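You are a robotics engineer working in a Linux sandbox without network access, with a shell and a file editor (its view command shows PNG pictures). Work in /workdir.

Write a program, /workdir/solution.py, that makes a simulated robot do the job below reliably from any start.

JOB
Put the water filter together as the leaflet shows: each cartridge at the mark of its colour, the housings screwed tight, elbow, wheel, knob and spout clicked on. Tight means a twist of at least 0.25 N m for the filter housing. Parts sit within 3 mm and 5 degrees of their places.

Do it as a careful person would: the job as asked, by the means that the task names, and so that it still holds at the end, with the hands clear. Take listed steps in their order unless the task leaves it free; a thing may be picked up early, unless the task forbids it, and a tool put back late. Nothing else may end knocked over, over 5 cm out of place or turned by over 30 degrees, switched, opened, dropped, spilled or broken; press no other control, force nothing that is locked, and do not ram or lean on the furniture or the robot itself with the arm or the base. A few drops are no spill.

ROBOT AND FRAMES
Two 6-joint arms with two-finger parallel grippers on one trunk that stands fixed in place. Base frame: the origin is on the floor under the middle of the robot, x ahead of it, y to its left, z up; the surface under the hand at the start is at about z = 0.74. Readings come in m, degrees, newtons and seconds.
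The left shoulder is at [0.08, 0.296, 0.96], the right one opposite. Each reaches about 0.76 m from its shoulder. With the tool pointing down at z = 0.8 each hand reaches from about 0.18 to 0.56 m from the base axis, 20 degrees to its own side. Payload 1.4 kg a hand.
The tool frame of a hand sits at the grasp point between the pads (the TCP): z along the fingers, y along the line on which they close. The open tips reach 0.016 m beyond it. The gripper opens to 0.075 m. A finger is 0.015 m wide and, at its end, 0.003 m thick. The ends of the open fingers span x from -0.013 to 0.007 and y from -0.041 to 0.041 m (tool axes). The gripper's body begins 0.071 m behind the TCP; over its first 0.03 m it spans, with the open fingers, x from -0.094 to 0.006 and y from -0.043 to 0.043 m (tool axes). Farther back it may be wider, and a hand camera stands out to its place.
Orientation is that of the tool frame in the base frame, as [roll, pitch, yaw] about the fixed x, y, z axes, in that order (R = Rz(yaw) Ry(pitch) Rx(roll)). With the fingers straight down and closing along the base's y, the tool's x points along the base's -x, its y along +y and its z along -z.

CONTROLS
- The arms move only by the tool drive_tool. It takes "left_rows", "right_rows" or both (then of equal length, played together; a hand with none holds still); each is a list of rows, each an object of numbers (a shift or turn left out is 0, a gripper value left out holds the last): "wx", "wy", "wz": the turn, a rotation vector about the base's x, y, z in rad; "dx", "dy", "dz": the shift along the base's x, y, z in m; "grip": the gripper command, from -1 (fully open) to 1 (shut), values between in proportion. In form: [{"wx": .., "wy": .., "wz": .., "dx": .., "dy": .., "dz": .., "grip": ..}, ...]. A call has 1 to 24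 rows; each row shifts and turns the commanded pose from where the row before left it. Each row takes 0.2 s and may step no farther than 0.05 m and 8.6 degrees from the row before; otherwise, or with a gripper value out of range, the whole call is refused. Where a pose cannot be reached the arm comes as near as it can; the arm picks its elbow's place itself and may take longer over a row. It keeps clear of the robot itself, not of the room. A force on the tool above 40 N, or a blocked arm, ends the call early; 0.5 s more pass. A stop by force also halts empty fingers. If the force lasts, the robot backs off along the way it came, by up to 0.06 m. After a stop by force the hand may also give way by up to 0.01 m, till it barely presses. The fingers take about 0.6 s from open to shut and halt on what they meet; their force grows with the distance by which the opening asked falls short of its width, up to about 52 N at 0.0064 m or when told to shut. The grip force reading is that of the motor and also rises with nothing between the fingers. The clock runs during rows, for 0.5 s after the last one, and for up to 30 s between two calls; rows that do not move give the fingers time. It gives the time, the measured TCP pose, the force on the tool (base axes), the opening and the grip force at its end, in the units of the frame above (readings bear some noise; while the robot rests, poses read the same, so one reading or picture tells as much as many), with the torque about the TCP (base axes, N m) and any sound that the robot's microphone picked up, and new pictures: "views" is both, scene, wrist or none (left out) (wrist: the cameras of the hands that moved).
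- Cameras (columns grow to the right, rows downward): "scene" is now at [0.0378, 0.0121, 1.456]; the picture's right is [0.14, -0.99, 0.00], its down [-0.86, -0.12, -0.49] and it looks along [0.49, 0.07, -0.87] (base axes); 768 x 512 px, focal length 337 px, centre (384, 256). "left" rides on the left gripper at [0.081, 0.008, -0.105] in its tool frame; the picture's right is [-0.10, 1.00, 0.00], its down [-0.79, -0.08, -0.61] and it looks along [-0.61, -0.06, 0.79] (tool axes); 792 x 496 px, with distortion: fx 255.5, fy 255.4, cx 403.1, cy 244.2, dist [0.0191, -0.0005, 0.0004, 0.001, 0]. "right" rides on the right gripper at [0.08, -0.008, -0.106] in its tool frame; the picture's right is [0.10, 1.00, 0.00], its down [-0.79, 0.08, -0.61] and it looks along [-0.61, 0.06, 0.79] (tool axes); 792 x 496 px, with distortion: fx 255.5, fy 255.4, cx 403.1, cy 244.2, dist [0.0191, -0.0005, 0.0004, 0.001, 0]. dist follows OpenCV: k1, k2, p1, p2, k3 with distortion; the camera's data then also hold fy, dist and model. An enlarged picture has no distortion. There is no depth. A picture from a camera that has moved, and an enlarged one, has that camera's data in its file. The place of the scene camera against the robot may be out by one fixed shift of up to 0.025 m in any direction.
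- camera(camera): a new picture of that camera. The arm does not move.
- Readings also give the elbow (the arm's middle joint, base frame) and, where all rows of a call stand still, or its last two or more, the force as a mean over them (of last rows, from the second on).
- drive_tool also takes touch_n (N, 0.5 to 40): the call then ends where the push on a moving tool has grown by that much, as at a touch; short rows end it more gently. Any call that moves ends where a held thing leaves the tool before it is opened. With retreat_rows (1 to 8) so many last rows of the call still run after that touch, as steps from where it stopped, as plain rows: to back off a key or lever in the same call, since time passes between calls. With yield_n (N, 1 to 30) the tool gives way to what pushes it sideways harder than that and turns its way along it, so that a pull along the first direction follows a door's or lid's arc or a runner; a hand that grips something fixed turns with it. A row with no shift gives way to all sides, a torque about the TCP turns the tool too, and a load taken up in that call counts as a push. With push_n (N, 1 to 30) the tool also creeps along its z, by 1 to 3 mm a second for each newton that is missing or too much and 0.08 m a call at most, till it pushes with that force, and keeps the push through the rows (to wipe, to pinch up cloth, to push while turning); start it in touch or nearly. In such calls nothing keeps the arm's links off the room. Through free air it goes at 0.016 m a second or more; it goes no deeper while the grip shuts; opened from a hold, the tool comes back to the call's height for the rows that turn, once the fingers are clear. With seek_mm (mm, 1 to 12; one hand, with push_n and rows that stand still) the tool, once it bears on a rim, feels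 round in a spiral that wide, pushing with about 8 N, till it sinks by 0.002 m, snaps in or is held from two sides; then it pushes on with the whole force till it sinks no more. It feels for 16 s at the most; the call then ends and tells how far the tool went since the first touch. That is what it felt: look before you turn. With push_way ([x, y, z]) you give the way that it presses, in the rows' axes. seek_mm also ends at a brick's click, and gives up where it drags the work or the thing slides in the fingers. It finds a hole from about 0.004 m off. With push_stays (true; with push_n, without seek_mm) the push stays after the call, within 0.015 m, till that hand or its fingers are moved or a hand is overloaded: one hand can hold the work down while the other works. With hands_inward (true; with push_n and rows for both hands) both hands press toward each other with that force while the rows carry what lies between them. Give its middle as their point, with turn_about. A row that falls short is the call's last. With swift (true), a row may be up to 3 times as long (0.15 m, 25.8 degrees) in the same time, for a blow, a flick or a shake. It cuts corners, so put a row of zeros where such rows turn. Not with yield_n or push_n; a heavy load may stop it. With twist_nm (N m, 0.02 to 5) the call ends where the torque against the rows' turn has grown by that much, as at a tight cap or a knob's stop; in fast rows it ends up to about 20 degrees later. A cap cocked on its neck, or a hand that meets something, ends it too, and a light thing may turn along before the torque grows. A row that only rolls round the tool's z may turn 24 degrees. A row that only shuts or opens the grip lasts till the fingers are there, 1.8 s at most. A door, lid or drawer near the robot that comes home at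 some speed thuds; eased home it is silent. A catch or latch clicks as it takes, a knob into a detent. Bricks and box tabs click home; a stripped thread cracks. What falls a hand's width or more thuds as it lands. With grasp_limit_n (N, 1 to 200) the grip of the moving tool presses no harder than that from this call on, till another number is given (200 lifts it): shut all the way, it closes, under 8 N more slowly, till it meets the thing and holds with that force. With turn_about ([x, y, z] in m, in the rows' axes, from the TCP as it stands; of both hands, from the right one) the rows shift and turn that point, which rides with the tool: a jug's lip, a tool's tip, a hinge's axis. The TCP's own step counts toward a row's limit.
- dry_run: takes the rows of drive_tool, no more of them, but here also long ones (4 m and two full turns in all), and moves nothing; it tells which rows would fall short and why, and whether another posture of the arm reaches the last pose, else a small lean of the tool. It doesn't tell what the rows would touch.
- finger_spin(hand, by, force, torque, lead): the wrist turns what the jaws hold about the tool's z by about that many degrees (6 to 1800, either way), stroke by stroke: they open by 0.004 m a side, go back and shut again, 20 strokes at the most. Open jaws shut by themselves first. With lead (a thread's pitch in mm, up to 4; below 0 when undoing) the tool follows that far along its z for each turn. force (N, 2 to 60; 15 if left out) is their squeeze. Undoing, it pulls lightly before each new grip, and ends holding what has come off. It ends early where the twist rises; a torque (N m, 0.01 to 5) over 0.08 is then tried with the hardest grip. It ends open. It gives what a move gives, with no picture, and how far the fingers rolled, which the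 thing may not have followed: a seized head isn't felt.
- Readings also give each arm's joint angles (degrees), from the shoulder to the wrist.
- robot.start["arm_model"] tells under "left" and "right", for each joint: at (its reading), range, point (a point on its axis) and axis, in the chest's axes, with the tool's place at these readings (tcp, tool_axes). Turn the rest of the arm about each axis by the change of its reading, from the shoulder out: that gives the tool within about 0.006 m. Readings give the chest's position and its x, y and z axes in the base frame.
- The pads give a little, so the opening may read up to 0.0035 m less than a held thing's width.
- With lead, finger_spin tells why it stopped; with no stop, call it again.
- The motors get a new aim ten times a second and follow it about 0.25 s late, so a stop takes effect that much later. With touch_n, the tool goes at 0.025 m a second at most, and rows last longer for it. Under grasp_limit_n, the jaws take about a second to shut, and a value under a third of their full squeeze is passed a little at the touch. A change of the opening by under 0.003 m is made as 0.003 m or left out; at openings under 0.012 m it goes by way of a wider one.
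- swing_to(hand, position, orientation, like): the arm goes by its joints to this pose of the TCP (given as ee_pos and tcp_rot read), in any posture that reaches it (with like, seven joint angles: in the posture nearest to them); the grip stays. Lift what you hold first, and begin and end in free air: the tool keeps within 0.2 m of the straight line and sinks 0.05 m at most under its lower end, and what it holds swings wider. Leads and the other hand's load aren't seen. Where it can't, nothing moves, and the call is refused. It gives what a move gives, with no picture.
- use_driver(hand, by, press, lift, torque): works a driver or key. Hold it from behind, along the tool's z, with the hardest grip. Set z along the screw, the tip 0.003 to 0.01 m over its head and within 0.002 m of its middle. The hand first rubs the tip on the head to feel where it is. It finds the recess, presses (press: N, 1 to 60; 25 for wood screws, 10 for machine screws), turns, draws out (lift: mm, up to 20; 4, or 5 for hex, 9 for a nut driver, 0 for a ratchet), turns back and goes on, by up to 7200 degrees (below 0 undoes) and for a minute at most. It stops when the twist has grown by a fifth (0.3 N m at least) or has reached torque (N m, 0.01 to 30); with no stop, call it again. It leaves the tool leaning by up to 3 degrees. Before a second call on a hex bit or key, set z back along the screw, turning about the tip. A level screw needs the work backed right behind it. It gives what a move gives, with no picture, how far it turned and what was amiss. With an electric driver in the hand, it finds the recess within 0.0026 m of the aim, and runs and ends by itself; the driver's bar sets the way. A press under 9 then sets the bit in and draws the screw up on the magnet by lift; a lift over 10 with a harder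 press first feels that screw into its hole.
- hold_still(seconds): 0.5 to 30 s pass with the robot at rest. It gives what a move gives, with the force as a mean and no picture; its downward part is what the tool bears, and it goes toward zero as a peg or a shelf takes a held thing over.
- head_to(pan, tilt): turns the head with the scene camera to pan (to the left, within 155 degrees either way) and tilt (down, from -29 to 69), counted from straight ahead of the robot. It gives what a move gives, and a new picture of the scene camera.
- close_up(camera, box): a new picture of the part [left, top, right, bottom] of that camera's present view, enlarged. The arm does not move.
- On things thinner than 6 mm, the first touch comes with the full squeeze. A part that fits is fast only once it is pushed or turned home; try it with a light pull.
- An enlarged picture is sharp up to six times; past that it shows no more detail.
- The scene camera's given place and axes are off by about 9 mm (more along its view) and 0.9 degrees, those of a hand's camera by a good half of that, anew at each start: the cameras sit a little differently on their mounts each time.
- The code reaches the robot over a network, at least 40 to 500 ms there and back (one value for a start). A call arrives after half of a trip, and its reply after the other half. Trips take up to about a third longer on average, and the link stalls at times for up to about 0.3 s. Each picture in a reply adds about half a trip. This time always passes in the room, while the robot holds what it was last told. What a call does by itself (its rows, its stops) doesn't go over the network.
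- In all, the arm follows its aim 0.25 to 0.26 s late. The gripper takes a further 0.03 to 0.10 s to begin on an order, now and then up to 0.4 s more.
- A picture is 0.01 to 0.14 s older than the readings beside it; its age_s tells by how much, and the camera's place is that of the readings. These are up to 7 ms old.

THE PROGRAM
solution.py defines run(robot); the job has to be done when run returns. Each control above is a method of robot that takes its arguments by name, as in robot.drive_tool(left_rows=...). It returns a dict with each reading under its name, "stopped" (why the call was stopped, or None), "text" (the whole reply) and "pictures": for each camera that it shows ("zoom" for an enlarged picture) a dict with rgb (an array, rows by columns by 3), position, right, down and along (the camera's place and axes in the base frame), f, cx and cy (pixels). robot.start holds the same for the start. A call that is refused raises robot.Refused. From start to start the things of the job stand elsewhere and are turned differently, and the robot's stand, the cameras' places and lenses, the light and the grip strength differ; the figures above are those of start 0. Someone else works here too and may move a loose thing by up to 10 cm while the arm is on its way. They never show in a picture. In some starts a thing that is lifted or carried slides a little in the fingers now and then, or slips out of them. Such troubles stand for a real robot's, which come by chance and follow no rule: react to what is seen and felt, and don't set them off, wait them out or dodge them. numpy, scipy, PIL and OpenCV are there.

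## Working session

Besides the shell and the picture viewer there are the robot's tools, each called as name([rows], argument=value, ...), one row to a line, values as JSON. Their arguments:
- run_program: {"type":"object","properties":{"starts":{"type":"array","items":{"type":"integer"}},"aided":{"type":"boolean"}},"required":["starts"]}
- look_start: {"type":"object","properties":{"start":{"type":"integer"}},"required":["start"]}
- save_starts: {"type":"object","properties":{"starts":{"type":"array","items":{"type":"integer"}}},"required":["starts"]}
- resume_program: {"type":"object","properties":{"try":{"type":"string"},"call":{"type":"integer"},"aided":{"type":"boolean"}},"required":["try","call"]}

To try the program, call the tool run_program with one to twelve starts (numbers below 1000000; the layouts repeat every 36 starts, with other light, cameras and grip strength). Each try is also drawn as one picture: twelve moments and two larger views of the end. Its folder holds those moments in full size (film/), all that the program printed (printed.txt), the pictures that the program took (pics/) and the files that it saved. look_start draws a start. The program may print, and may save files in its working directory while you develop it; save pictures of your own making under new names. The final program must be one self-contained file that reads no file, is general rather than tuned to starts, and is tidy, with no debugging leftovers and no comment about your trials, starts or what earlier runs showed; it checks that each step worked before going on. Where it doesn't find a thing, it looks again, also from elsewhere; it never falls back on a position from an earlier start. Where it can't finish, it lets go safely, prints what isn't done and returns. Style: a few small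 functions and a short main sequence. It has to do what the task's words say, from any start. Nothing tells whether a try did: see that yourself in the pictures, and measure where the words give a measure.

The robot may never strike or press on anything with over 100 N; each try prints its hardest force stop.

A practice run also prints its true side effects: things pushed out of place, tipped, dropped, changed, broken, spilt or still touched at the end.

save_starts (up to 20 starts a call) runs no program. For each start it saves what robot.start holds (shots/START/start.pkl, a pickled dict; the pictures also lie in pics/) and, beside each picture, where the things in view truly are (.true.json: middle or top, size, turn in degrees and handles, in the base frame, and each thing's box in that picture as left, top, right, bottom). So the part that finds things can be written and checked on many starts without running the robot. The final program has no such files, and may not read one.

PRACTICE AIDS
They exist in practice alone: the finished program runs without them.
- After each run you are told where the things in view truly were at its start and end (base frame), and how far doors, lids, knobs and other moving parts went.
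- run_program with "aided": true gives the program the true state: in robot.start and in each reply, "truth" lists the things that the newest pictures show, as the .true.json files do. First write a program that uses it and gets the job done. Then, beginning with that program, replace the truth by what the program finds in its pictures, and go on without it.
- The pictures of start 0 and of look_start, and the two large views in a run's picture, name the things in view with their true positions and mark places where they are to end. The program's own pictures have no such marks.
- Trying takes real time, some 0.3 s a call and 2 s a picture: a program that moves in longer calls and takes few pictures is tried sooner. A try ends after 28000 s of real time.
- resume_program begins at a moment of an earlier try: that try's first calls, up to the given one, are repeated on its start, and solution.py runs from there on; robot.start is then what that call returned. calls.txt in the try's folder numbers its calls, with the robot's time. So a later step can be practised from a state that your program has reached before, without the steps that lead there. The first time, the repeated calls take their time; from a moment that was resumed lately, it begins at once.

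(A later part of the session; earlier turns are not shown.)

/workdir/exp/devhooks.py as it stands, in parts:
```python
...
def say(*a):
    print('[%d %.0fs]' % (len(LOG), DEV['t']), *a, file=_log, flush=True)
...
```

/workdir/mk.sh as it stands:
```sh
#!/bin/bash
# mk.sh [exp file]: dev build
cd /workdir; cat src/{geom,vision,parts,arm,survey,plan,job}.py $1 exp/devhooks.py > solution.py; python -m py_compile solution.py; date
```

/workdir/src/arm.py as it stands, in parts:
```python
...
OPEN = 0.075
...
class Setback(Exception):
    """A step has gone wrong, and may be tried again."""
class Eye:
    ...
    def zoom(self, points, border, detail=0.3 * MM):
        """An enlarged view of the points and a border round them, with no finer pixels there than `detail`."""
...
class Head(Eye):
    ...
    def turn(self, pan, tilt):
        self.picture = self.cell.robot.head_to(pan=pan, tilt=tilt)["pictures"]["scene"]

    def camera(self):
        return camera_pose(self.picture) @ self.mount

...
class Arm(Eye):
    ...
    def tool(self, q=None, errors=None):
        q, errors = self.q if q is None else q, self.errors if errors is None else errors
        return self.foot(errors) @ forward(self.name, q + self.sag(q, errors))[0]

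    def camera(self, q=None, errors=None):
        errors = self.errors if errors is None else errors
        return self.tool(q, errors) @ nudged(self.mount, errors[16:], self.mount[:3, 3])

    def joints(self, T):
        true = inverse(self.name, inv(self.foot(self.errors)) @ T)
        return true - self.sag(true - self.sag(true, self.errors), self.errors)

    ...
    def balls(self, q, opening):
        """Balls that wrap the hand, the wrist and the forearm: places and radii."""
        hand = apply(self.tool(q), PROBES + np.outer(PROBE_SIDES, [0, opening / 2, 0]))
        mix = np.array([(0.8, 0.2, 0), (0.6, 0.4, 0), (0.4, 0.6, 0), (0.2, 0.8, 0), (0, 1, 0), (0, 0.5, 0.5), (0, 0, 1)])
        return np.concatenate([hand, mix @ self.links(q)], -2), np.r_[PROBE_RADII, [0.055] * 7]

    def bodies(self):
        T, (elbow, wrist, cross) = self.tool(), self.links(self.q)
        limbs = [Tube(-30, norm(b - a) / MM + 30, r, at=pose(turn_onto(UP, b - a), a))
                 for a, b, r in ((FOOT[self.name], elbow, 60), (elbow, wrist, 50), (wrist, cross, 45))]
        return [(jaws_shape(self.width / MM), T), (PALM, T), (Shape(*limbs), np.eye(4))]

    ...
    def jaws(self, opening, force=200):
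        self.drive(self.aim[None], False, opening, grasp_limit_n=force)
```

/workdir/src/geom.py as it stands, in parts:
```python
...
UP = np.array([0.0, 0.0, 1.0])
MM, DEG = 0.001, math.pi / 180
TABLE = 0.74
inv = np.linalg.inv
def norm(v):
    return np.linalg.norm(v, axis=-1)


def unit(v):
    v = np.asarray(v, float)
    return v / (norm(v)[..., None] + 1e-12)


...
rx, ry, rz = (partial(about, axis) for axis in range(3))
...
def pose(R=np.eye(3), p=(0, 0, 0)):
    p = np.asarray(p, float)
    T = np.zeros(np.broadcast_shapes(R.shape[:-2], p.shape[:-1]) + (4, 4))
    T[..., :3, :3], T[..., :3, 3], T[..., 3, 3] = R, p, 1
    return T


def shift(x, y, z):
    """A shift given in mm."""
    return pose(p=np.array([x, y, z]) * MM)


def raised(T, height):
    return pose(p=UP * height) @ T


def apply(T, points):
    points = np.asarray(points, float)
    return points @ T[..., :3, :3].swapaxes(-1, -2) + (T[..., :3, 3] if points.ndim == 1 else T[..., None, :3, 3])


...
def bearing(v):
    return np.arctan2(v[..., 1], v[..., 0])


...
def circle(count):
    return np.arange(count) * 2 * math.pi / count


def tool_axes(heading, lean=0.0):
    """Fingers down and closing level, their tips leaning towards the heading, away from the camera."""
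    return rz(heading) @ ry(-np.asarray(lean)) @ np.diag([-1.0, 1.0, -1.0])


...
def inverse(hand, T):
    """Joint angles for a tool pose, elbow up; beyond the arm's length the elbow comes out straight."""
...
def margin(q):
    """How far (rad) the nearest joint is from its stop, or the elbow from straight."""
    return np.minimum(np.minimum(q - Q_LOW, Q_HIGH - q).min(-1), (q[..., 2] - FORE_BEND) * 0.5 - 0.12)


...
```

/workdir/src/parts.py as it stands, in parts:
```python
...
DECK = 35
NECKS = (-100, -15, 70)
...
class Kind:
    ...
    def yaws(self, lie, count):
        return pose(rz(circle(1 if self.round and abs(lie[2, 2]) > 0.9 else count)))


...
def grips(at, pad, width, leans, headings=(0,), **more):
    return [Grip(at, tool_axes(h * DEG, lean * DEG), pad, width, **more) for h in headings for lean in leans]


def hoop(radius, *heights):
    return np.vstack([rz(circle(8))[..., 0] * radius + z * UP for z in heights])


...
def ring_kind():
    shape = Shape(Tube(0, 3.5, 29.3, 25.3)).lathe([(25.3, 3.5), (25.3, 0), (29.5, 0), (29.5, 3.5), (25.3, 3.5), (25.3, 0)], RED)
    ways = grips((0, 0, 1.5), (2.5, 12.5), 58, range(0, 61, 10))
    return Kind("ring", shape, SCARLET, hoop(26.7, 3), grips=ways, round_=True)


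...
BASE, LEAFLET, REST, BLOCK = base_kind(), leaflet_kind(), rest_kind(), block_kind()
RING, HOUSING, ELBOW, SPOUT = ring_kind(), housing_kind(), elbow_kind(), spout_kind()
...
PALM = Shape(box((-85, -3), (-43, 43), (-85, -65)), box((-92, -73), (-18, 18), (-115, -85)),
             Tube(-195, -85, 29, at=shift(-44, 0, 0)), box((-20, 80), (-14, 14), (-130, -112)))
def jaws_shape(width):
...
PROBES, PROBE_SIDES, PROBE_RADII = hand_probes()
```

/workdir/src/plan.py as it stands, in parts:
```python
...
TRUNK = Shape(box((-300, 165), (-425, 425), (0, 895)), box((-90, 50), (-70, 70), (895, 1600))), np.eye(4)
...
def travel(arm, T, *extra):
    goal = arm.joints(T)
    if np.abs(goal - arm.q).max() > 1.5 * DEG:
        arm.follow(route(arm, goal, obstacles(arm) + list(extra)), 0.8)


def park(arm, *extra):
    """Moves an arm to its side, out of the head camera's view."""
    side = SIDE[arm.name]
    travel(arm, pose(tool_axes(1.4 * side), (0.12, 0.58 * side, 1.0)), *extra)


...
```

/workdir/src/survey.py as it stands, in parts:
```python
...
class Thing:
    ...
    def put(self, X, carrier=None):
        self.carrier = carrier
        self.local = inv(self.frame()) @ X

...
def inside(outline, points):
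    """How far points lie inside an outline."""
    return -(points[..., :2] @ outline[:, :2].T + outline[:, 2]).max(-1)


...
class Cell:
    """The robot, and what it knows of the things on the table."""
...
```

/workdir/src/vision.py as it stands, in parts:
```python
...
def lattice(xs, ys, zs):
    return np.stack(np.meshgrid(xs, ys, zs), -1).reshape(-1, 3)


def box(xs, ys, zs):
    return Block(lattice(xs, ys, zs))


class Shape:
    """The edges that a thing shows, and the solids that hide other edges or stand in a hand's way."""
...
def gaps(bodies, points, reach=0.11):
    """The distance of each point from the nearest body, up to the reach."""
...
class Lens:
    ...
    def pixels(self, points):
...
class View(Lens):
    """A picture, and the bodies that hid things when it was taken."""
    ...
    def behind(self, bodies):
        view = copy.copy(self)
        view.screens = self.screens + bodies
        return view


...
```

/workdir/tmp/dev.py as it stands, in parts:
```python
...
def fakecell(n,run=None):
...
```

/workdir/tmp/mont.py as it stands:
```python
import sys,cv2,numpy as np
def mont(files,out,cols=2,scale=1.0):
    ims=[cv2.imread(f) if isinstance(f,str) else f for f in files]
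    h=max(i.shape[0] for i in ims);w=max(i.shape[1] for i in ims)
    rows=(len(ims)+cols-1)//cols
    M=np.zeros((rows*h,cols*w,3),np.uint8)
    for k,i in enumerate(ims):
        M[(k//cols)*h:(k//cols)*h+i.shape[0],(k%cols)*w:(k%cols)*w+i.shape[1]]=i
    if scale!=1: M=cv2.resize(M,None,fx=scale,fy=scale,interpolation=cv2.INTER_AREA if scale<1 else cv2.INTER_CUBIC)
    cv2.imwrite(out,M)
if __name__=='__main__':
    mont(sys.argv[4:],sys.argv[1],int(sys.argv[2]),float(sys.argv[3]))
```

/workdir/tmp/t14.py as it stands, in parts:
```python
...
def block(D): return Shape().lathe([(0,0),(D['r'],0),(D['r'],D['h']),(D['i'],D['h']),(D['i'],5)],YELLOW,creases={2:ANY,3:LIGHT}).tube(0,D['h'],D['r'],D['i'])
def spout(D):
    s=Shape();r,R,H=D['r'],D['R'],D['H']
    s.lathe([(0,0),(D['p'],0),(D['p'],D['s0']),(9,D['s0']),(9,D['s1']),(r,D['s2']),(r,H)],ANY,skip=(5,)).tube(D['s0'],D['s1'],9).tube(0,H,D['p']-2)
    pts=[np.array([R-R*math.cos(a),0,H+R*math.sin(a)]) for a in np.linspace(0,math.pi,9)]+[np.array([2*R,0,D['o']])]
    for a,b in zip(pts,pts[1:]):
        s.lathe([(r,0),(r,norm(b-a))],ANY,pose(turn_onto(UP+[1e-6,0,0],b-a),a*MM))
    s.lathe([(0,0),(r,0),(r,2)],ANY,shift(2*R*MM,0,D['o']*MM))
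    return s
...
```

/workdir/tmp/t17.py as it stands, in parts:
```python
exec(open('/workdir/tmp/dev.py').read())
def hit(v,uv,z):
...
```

```bash
cd /workdir && python - <<'E'
s=open('src/parts.py').read()
s=s.replace("hoop(26.7, 3)","hoop(27.4, 3.5)")
s=s.replace("grips((0, 0, 1.5), (2.5, 12.5), 58,","grips((0, 0, 2), (2.5, 11.5), 58,")
open('src/parts.py','w').write(s)
s=open('src/arm.py').read()
s=s.replace("PROBES + np.outer(PROBE_SIDES, [0, opening / 2, 0])","PROBES + np.multiply.outer(opening, np.outer(PROBE_SIDES, [0, 0.5, 0]))")
open('src/arm.py','w').write(s)
s=open('src/plan.py').read()
s+='''

def above(T, far=0.085):
    """A pose on the way to T, from above and behind."""
    return pose(p=far * unit(UP - T[..., :3, 2])) @ T


def stances(arm, thing, X, ways, rise, slack=0.018):
    """For each pose X of a thing and each way to hold it: how awkward that is, and the tool's pose."""
    spins = pose(rz(circle(24 if thing.kind.round else 1)))
    T = X[:, None, None] @ spins @ np.array([way.T for way in ways])[:, None]
    cost = np.full(T.shape[:3], np.inf)
    at = np.nonzero((T[..., 2, 2] < 0.1) & (np.abs(T[..., 2, 1]) < 0.55) & (margin(inverse(arm.name, T)) > -0.05))
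    q = arm.joints(np.stack([T[at], above(T[at], 0.03), above(T[at]), raised(T[at], rise)], 1))
    room = margin(q).min(1)
    at, q, room = tuple(index[room > 0.05] for index in at), q[room > 0.05], room[room > 0.05]
    opening = np.array([min(OPEN, way.width + slack) for way in ways])[at[1]]
    points, radii = arm.balls(q, opening[:, None])
    own = gaps([(thing.kind.shape, np.eye(4))], apply(inv(X)[at[0], None], points[:, :3]))
    gap = np.minimum(gaps(arm.cell.bodies(thing) + [TRUNK], points), points[..., 2] - TABLE)
    gap[:, :3] = np.minimum(gap[:, :3], own + 3 * MM)
    tightness = (np.r_[LEEWAY, [0.012] * 7] / (gap - radii).clip(1e-5)).max((1, 2))
    cost[at] = np.where(tightness < 2, tightness ** 2 + 0.1 / room + 3 * T[at][:, 2, 1] ** 2 + 0.3 * np.abs(q[:, 0, 4:]).sum(1), np.inf)
    best = cost.argmin(2)[..., None]
    return np.take_along_axis(cost, best, 2)[..., 0] + [way.cost for way in ways], np.take_along_axis(T, best[..., None, None], 2)[:, :, 0]


def free_places(cell, thing):
    """Poses in which a thing could be put down between the arms, clear of everything."""
    kind = thing.kind
    spots = lattice(np.arange(0.26, 0.6, 0.02), np.arange(-0.5, 0.5, 0.02), TABLE)
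    room = np.minimum(gaps(cell.bodies(thing), spots + UP * 0.005, 0.15), inside(cell.outline, spots))
    chosen = []
    for i in np.argsort(norm(spots - (0.35, 0, TABLE)) * 0.1 - room.clip(max=kind.radius + 0.05)):
        if room[i] > 0.6 * kind.radius + 0.02 and all(norm(spots[i] - spot) > 0.075 for spot in chosen) and len(chosen) < 24:
            chosen.append(spots[i])
    X = (pose(p=chosen)[:, None] @ np.vstack([kind.yaws(lie, 12) @ lie for lie in kind.lies if lie[2, 2] > -0.9])).reshape(-1, 4, 4)
    corners = apply(X, kind.corners)
    return X[np.minimum(gaps(cell.bodies(thing), corners), inside(cell.outline, corners)).min(1) > 0.015]


class Plan:
    """The least awkward way to bring a thing to its seat, putting it down and taking it anew where that helps."""

    def __init__(self, cell, thing, seat, rise):
        self.cell, self.thing, self.seat, self.rise = cell, thing, seat, rise
        self.places, self.rest = np.zeros((0, 4, 4)), np.zeros(0)

    def widen(self):
        """Adds the places on the table, each with the cost of the rest of the way from there."""
        ways = self.thing.kind.grips
        self.places = free_places(self.cell, self.thing)
        self.handling = {arm: stances(arm, self.thing, self.places, ways, 0.04)[0] for arm in self.cell.arms}
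        self.rest = np.full(len(self.places), np.inf)
        for _ in range(3):
            self.rest = REGRIP + np.min([(self.handling[arm] + self.onward(arm)).min(1) for arm in self.cell.arms], 0)

    def onward(self, arm):
        """For each way to hold, the cost of the rest of the way."""
        cost = stances(arm, self.thing, self.seat[None], self.thing.kind.grips, self.rise, 0.009)[0][0]
        return np.minimum(cost, (self.handling[arm] + self.rest[:, None]).min(0)) if len(self.places) else cost

    def take(self):
        """The arm, the way to hold and the tool's pose with which to pick the thing up."""
        ways = self.thing.kind.grips
        while True:
            options = []
            for arm in self.cell.arms:
                cost, T = stances(arm, self.thing, self.thing.X[None], ways, 0.05)
                options += zip(cost[0] + self.onward(arm), [arm] * len(ways), ways, T[0])
            cost, *choice = min(options, key=lambda option: option[0])
            if cost < 2 * REGRIP or len(self.places):
                break
            self.widen()
        if cost == np.inf:
            raise Setback(f"the {self.thing.kind.name} is out of reach")
        return choice

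    def bring(self, arm, way):
        """Whether the thing, as it is held, goes to its seat now, and the tool's pose there or at a place on the table."""
        way = copy.copy(way)
        way.T = inv(self.thing.local)
        cost, T = stances(arm, self.thing, self.seat[None], [way], self.rise, 0.009)
        if cost[0, 0] == np.inf and not len(self.places):
            self.widen()
        if len(self.places):
            more = stances(arm, self.thing, self.places, [way], 0.04)
            cost, T = np.r_[cost, more[0] + self.rest[:, None]], np.r_[T, more[1]]
        if cost.min() == np.inf:
            raise Setback(f"there is nowhere to take the {self.thing.kind.name}")
        return cost.argmin() == 0, T[cost.argmin(), 0]
'''
s=s.replace("TRUNK =","REGRIP = 3.0\nLEEWAY = 2 * MM + 0.06 * norm(PROBES - (0.003, 0, 0.016))\nTRUNK =")
open('src/plan.py','w').write(s)
s=open('src/job.py').read()
s+='''

def seats(cell):
    """Each part's pose on the base, and how far it is lowered onto it."""
    table = {cell.wheel: (shift(-170, -28, DECK), 8), cell.knob: (shift(160, -28, DECK), 12),
             cell.elbow: (shift(-170, 28, DECK) @ pose(rz(math.pi)), 14), cell.spout: (shift(160, 30, DECK) @ pose(rz(-math.pi / 2)), 22)}
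    for x, ring, cartridge, housing in zip(NECKS, cell.rings, cell.cartridges, cell.housings):
        table.update({ring: (shift(x, 0, DECK), 24), cartridge: (shift(x, 0, DECK), 24), housing: (shift(x, 0, DECK + 12), 80)})
    return table
'''
open('src/job.py','w').write(s)
E
cat >> tmp/dev.py <<'E'
def truthcell(n):
    cell=fakecell(n);th=json.load(open(f'/workdir/shots/{n}/pics/000_scene.true.json'))['things']
    th=pickle.load(open('/workdir/tmp/truth.pkl','rb'))[n] if os.path.exists('/workdir/tmp/truth.pkl') else th
    return cell,th
E
python - <<'E'
import json
for s in (8,9,0):
  for t in json.load(open(f'/workdir/shots/{s}/pics/000_scene.true.json'))['things']:
    if t['name'] in ('filter housing','inlet elbow','swan neck spout','water filter leaflet','spout block'): print(s,t)
E
```

```text
8 {'name': 'filter housing', 'centre': [0.33, -0.175, 0.768], 'size': [0.057, 0.057, 0.12], 'yaw': -80.0, 'tilt': 90, 'foot_top_z': [0.739, 0.797], 'box': [428, 285, 481, 316]}
8 {'name': 'filter housing', 'centre': [0.343, -0.363, 0.768], 'size': [0.057, 0.057, 0.12], 'yaw': -125.0, 'tilt': 90, 'foot_top_z': [0.739, 0.797], 'box': [501, 270, 557, 311]}
8 {'name': 'filter housing', 'centre': [0.503, -0.213, 0.768], 'size': [0.057, 0.057, 0.12], 'yaw': 103.0, 'tilt': 90, 'foot_top_z': [0.739, 0.797], 'box': [437, 230, 485, 254]}
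8 {'name': 'inlet elbow', 'centre': [0.4, 0.496, 0.749], 'size': [0.034, 0.019, 0.034], 'yaw': -6.0, 'tilt': 90, 'foot_top_z': [0.738, 0.76], 'box': [188, 278, 205, 291]}
8 {'name': 'swan neck spout', 'centre': [0.626, -0.181, 0.829], 'size': [0.018, 0.093, 0.17], 'yaw': -33.0, 'tilt': 4, 'foot_top_z': [0.741, 0.917]}
8 {'name': 'spout block', 'centre': [0.649, -0.146, 0.757], 'size': [0.08, 0.08, 0.034], 'yaw': -123.0, 'tilt': 0, 'foot_top_z': [0.74, 0.774], 'box': [416, 191, 429, 201]}
9 {'name': 'filter housing', 'centre': [0.354, -0.13, 0.768], 'size': [0.057, 0.057, 0.12], 'yaw': 105.0, 'tilt': 90, 'foot_top_z': [0.739, 0.797], 'box': [431, 281, 491, 312]}
9 {'name': 'filter housing', 'centre': [0.352, -0.283, 0.768], 'size': [0.057, 0.057, 0.12], 'yaw': -72.0, 'tilt': 90, 'foot_top_z': [0.739, 0.797], 'box': [498, 287, 561, 324]}
9 {'name': 'filter housing', 'centre': [0.499, -0.268, 0.8], 'size': [0.057, 0.057, 0.12], 'yaw': -96.0, 'tilt': 0, 'foot_top_z': [0.74, 0.859], 'box': [499, 219, 537, 263]}
9 {'name': 'inlet elbow', 'centre': [0.431, 0.464, 0.749], 'size': [0.034, 0.019, 0.034], 'yaw': 160.0, 'tilt': 90, 'foot_top_z': [0.738, 0.76], 'box': [203, 251, 220, 267]}
9 {'name': 'swan neck spout', 'centre': [0.678, -0.205, 0.829], 'size': [0.018, 0.093, 0.17], 'yaw': 31.0, 'tilt': 4, 'foot_top_z': [0.741, 0.917]}
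0 {'name': 'filter housing', 'centre': [0.453, -0.138, 0.768], 'size': [0.057, 0.057, 0.12], 'yaw': -99.0, 'tilt': 90, 'foot_top_z': [0.739, 0.797]}
0 {'name': 'filter housing', 'centre': [0.311, -0.211, 0.768], 'size': [0.057, 0.057, 0.12], 'yaw': -63.0, 'tilt': 90, 'foot_top_z': [0.739, 0.797], 'box': [484, 293, 548, 334]}
0 {'name': 'filter housing', 'centre': [0.504, -0.37, 0.768], 'size': [0.057, 0.057, 0.12], 'yaw': -15.0, 'tilt': 90, 'foot_top_z': [0.739, 0.797], 'box': [565, 218, 599, 269]}
0 {'name': 'inlet elbow', 'centre': [0.411, 0.426, 0.749], 'size': [0.034, 0.019, 0.034], 'yaw': 93.0, 'tilt': 90, 'foot_top_z': [0.738, 0.76], 'box': [235, 233, 253, 249]}
0 {'name': 'swan neck spout', 'centre': [0.587, -0.159, 0.829], 'size': [0.018, 0.093, 0.17], 'yaw': 11.0, 'tilt': 4, 'foot_top_z': [0.741, 0.917]}
0 {'name': 'spout block', 'centre': [0.579, -0.118, 0.757], 'size': [0.08, 0.08, 0.034], 'yaw': -79.0, 'tilt': 0, 'foot_top_z': [0.74, 0.774]}
```

```bash
cd /workdir && python - <<'E'
s=open('tmp/dev.py').read()
s=s[:s.index('def truthcell')]
s+='''
def truthcell(n):
    cell=fakecell(n);th={}
    for c in ('scene','left','right'):
        for t in json.load(open(f'/workdir/shots/{n}/pics/000_{c}.true.json'))['things']: th[(t['name'],tuple(t['centre']))]=t
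    names={'filter base':[cell.base],'sealing ring':list(cell.rings),'sediment cartridge':cell.cartridges[:1],'carbon cartridge':cell.cartridges[1:2],'mineral cartridge':cell.cartridges[2:],
      'filter housing':list(cell.housings),'inlet elbow':[cell.elbow],'month wheel':[cell.wheel],'flow knob':[cell.knob],'swan neck spout':[cell.spout],'seal rest':[cell.rest],'spout block':[cell.block],'water filter leaflet':[cell.leaflet]}
    for (name,c),t in th.items():
        x=names[name].pop(0);k=x.kind;yaw=t['yaw']*DEG;c=np.array(c)
        if k is SPOUT:
            d=rz(yaw-math.pi/2)[:,0];x.local=pose(rz(yaw-math.pi/2),(c-0.0415*d)*[1,1,0]+UP*TABLE)@shift(-1.3,0,4)@pose(ry(4*DEG));continue
        if k is LEAFLET: x.local=pose(rz(yaw),c*[1,1,0]+UP*TABLE)@shift(0,-96,0);continue
        if t['tilt']>45:
            lie=k.lies[1] if k is HOUSING else k.lies[n%2];R=rz(yaw-bearing(lie[:3,2]))
        else: lie=k.lies[0];R=rz(yaw)
        x.local=pose(R,c*[1,1,0]+UP*(TABLE+(0.014 if k is RING else 0)))@lie
    if cell.block.local is None and cell.spout.local is not None: cell.block.local=pose(p=cell.spout.X[:3,3]*[1,1,0]+UP*TABLE)
    if cell.leaflet.local is None: cell.leaflet.local=pose(rz(-math.pi/2),cell.base.X[:3,3]+[0.17,0,0])
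    cell.outline=ConvexHull([(0.21,0.74),(0.21,-0.57),(0.93,0.74),(0.93,-0.57)]).equations
    return cell
'''
open('tmp/dev.py','w').write(s)
E
cat > tmp/t18.py <<'E'
exec(open('/workdir/tmp/dev.py').read())
def desc(T,X=None):
    z=T[:3,2];x=-T[:3,0]
    return 'h%.0f l%.0f'%(bearing(np.cross(T[:3,1],UP))/DEG,math.atan2(z@unit(np.cross(T[:3,1],UP)),-z[2])/DEG)
for n in map(int,sys.argv[1:]):
    cell=truthcell(n);S=seats(cell);out=[];t0=time.time()
    for th in [*cell.rings,*cell.cartridges,*cell.housings,cell.wheel,cell.elbow,cell.knob,cell.spout]:
        if th.local is None: continue
        seat,rise=S[th];p=Plan(cell,th,cell.base.X@seat,rise*MM+0.012);txt=th.kind.name[:5]+':'
        try:
            for k in range(5):
                arm,way,T=p.take();txt+=f' {arm.name[0]} '+desc(T)
                th.carrier=arm;th.local=inv(T)@th.local;arm.held=th
                final,T=p.bring(arm,way);txt+='>'+desc(T)
                X=T@th.local;arm.held=None;th.put(X)
                if final:break
        except Setback as e: txt+=' FAIL '+str(e)[:8]
        th.put(cell.base.X@seat@(shift(0,0,-8) if th.kind is HOUSING else np.eye(4)),cell.base)
        out.append(txt)
    print(n,cell.base.X[:2,3],'%.0f'%(bearing(cell.base.X[:3,0])/DEG),'%.0fs'%(time.time()-t0),' | '.join(out),flush=True)
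E
python tmp/t18.py 8 9 0
```

```text
8 [0.45 0.11] -91 20s ring: FAIL the ring | ring: FAIL the ring | ring: FAIL the ring | white: l h20 l45>h-16 l45 | black: l h19 l45>h-16 l45 | green: l h36 l30>h-31 l30 | housi: r h-80 l-15>h14 l75 | housi: r h-125 l-30>h44 l60 | housi: r h103 l-15>h29 l75 | wheel: l h-1 l0>h59 l0 | elbow: FAIL the elbo | knob: r h61 l0>h-31 l0 | spout: FAIL the spou
9 [0.55 0.12] 74 44s ring: FAIL the ring | ring: FAIL the ring | ring: FAIL the ring | white: l h-18 l45>h-31 l45 | black: l h16 l45>h-16 l45 | green: l h35 l45>h-16 l45 | housi: r h105 l-15>h14 l75 | housi: r h-72 l-15>h-16 l75 | housi: r h9 l15>h15 l15 l h-60 l60>h-16 l60 | wheel: l h1 l0>h-45 l0 r h75 l40>h74 l40 | elbow: FAIL the elbo | knob: l h-62 l30>h-31 l30 | spout: FAIL the spou
0 [0.54 0.16] -102 36s ring: FAIL the ring | ring: FAIL the ring | ring: FAIL the ring | white: l h-6 l45>h3 l45 | black: l h16 l45>h-12 l45 | green: l h31 l45>h-27 l45 | housi: r h81 l15>h90 l15 l h-90 l-15>h3 l75 | housi: r h-63 l-30>h48 l60 | housi: r h-15 l0>h-0 l0 r h-0 l-15>h18 l75 | wheel: l h6 l-20>h108 l-20 | elbow: FAIL the elbo | knob: r h35 l40>h33 l40 | spout: FAIL the spou
```

```bash
cd /workdir && cat > exp/e8.py <<'E'
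def run(robot):
    cell=Cell(robot);L,R=cell.arms;out=[]
    far=(Shape(box((150,900),(-800,800),(0,920))),np.eye(4))
    for arm in cell.arms: park(arm,far)
    cell.head.turn(0,50)
    R.jaws(0.042)
    C=cell.head.camera()[:3,3]
    for h,l,r in ((0,40,0),(90,0,0),(60,-30,0),(0,90,0),(0,90,100),(0,50,-100),(80,80,0),(0,140,0),(-100,-20,0)):
        T=pose(tool_axes(h*DEG,l*DEG)@rz(r*DEG),(0.4,-0.1,1.05+0.15*(l>100)))
        q=R.joints(T);say(h,l,r,q/DEG,margin(q))
        if margin(q)<0: continue
        try: travel(R,T,far)
        except Setback as e: say(e);continue
        v=cell.head.zoom(apply(R.tool(),PROBES[:-11]),0.05)
        out.append((v.picture,v.T,R.tool(),R.width))
    pickle.dump(out,open('out.pkl','wb'))
E
./mk.sh exp/e8.py
```

```text
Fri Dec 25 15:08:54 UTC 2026
```

run_program(starts=[8])

```text
start 8: the program ran to its end; ended at 48 s after 16 calls; force stops 0; side effects: none; picture: runs/015_start8/film.png
truly, at the start (base frame, m): filter base middle [0.454, 0.112, 0.769], turned -91.0 degrees; sealing ring middle [0.288, 0.146, 0.756], turned -87.0 degrees; sediment cartridge middle [0.528, 0.389, 0.785], turned 20.0 degrees; sealing ring middle [0.293, 0.056, 0.756], turned -87.0 degrees; carbon cartridge middle [0.51, 0.452, 0.785], turned -101.0 degrees; sealing ring middle [0.299, -0.034, 0.756], turned -87.0 degrees; mineral cartridge middle [0.337, 0.492, 0.785], turned -54.0 degrees; filter housing middle [0.33, -0.175, 0.768], turned -80.0 degrees; filter housing middle [0.343, -0.363, 0.768], turned -125.0 degrees; filter housing middle [0.503, -0.213, 0.768], turned 103.0 degrees; inlet elbow middle [0.4, 0.496, 0.749], turned -6.0 degrees; month wheel middle [0.304, 0.308, 0.746], turned -1.0 degrees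; flow knob middle [0.26, -0.175, 0.751], turned 91.0 degrees; swan neck spout middle [0.626, -0.181, 0.829], turned -33.0 degrees; seal rest middle [0.293, 0.056, 0.747], turned -87.0 degrees; spout block middle [0.649, -0.146, 0.757], turned -123.0 degrees
truly, at the end (base frame, m): filter base middle [0.454, 0.112, 0.769], turned -91.0 degrees; sealing ring middle [0.288, 0.146, 0.756], turned -87.0 degrees; sediment cartridge middle [0.528, 0.389, 0.785], turned 20.0 degrees; sealing ring middle [0.293, 0.056, 0.756], turned -87.0 degrees; carbon cartridge middle [0.51, 0.452, 0.785], turned -101.0 degrees; sealing ring middle [0.299, -0.034, 0.756], turned -87.0 degrees; mineral cartridge middle [0.337, 0.492, 0.785], turned -54.0 degrees; filter housing middle [0.33, -0.175, 0.768], turned -80.0 degrees; filter housing middle [0.343, -0.363, 0.768], turned -125.0 degrees; filter housing middle [0.503, -0.213, 0.768], turned 103.0 degrees; inlet elbow middle [0.4, 0.496, 0.749], turned -6.0 degrees; month wheel middle [0.304, 0.308, 0.746], turned -1.0 degrees; flow knob middle [0.26, -0.175, 0.751], turned 91.0 degrees; swan neck spout middle [0.626, -0.181, 0.829], turned -33.0 degrees; seal rest middle [0.293, 0.056, 0.747], turned -87.0 degrees; spout block middle [0.649, -0.146, 0.757], turned -123.0 degrees
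```

```bash
cd /workdir && cat runs/015_start8/log.txt; cat > tmp/t19.py <<'E'
exec(open('/workdir/tmp/dev.py').read())
out=pickle.load(open('/workdir/runs/015_start8/out.pkl','rb'));ims=[]
for pic,C,T,w in out:
    v=View(pic,C);im=(255*(v.rgb[:,:,::-1]/255.)**0.55).astype(np.uint8).copy()
    ims.append(im)
mont(ims,'/workdir/tmp/m.png',3,0.85)
E
python tmp/t19.py
```

```text
[4 13s] 0 40 0 [ 36.86   5.19  88.48  52.45 -22.68  29.87] 0.5320898965722076
[7 20s] 90 0 0 [ 35.67  50.35  13.76 115.89   0.   -54.33] -0.48683618921009186
[7 20s] 60 -30 0 [ 37.28  61.85  13.76 132.43 -11.13 -19.93] -0.7754086331952377
[7 20s] 0 90 0 [ 49.03 -10.44 144.07 -43.63 -49.03   0.  ] 0.5398219566344276
[9 24s] 0 90 100 [ 42.05  -8.25 157.19 -58.94 -42.05 100.  ] 0.3108487747295876
[11 30s] 0 50 -100 [ 49.52   0.61 106.43  35.23 -35.64 -63.02] 0.6886702067229331
[14 42s] 80 80 0 [  8.41  -2.59 121.39   0.38  69.14 -27.56] 0.3292466313823088
[16 47s] 0 140 0 [  45.09   10.93  139.01 -119.29  -27.08  -37.54] -0.5461954805726288
[16 47s] -100 -20 0 [ 17.73  12.88  80.18  77.32  17.62 119.23] -0.021401629046068127
[16 47s] cpu 1.54014109
```

View /workdir/tmp/m.png

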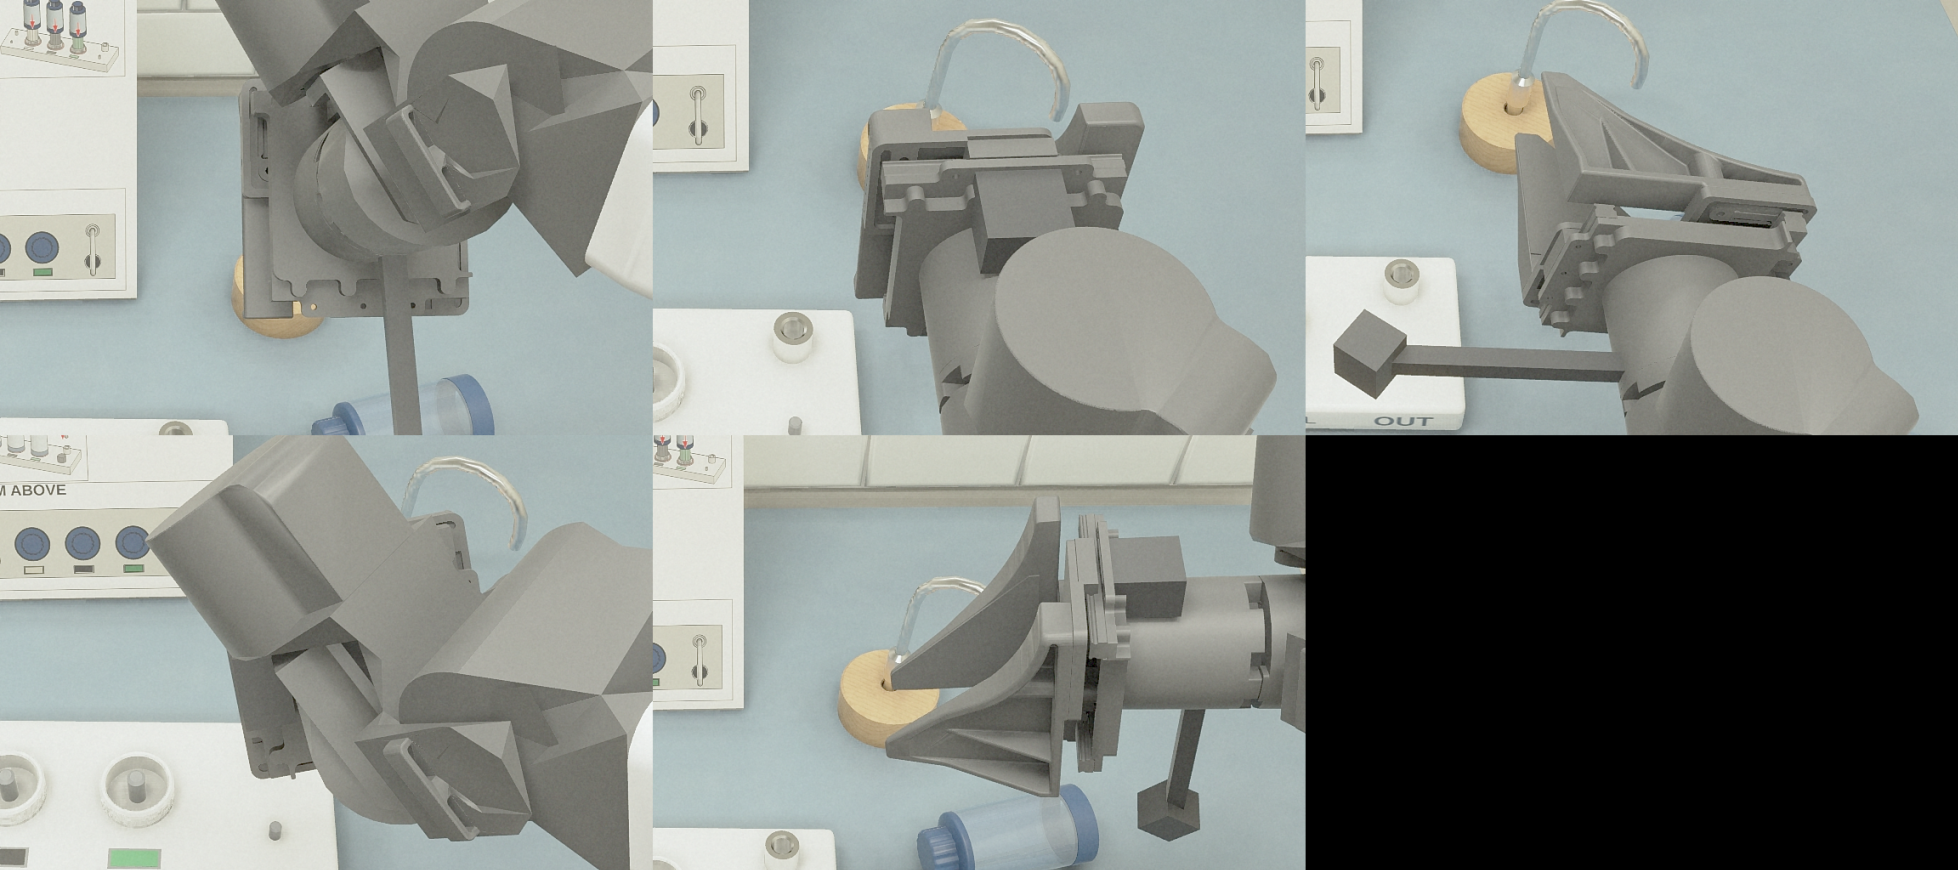

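```bash
cd /workdir && cat > tmp/t19.py <<'E'
exec(open('/workdir/tmp/dev.py').read())
out=pickle.load(open('/workdir/runs/015_start8/out.pkl','rb'));ims=[]
cor=pickle.load(open('/workdir/runs/014_start8/cell.pkl','rb'))[1][1][0]
cell=fakecell(8);R=cell.arms[1]
for pic,C,T,w in [out[i] for i in (0,1,2,4)]:
    q=inverse('right',T);T=R.tool(q,cor)
    v=View(pic,pose(p=(0.004,-0.006,-0.012))@C);im=(255*(v.rgb[:,:,::-1]/255.)**0.55).astype(np.uint8).copy()
    for S,col in ((jaws_shape(w/MM),(0,0,255)),(PALM,(0,255,0))):
        for s in S.solids:
            cv2.polylines(im,[cv2.convexHull(v.pixels(apply(T,s.corners)).round().astype(np.int32))],True,col,1)
    cv2.circle(im,tuple(v.pixels(apply(T,np.array([90,0,-117])*MM)).astype(int)),int(0.021*v.f[0]/norm(T[:3,3]-v.eye)),(255,0,0),1)
    ims.append(im)
mont(ims,'/workdir/tmp/m.png',2,1.2)
E
python tmp/t19.py
```

```text
(no output)
```

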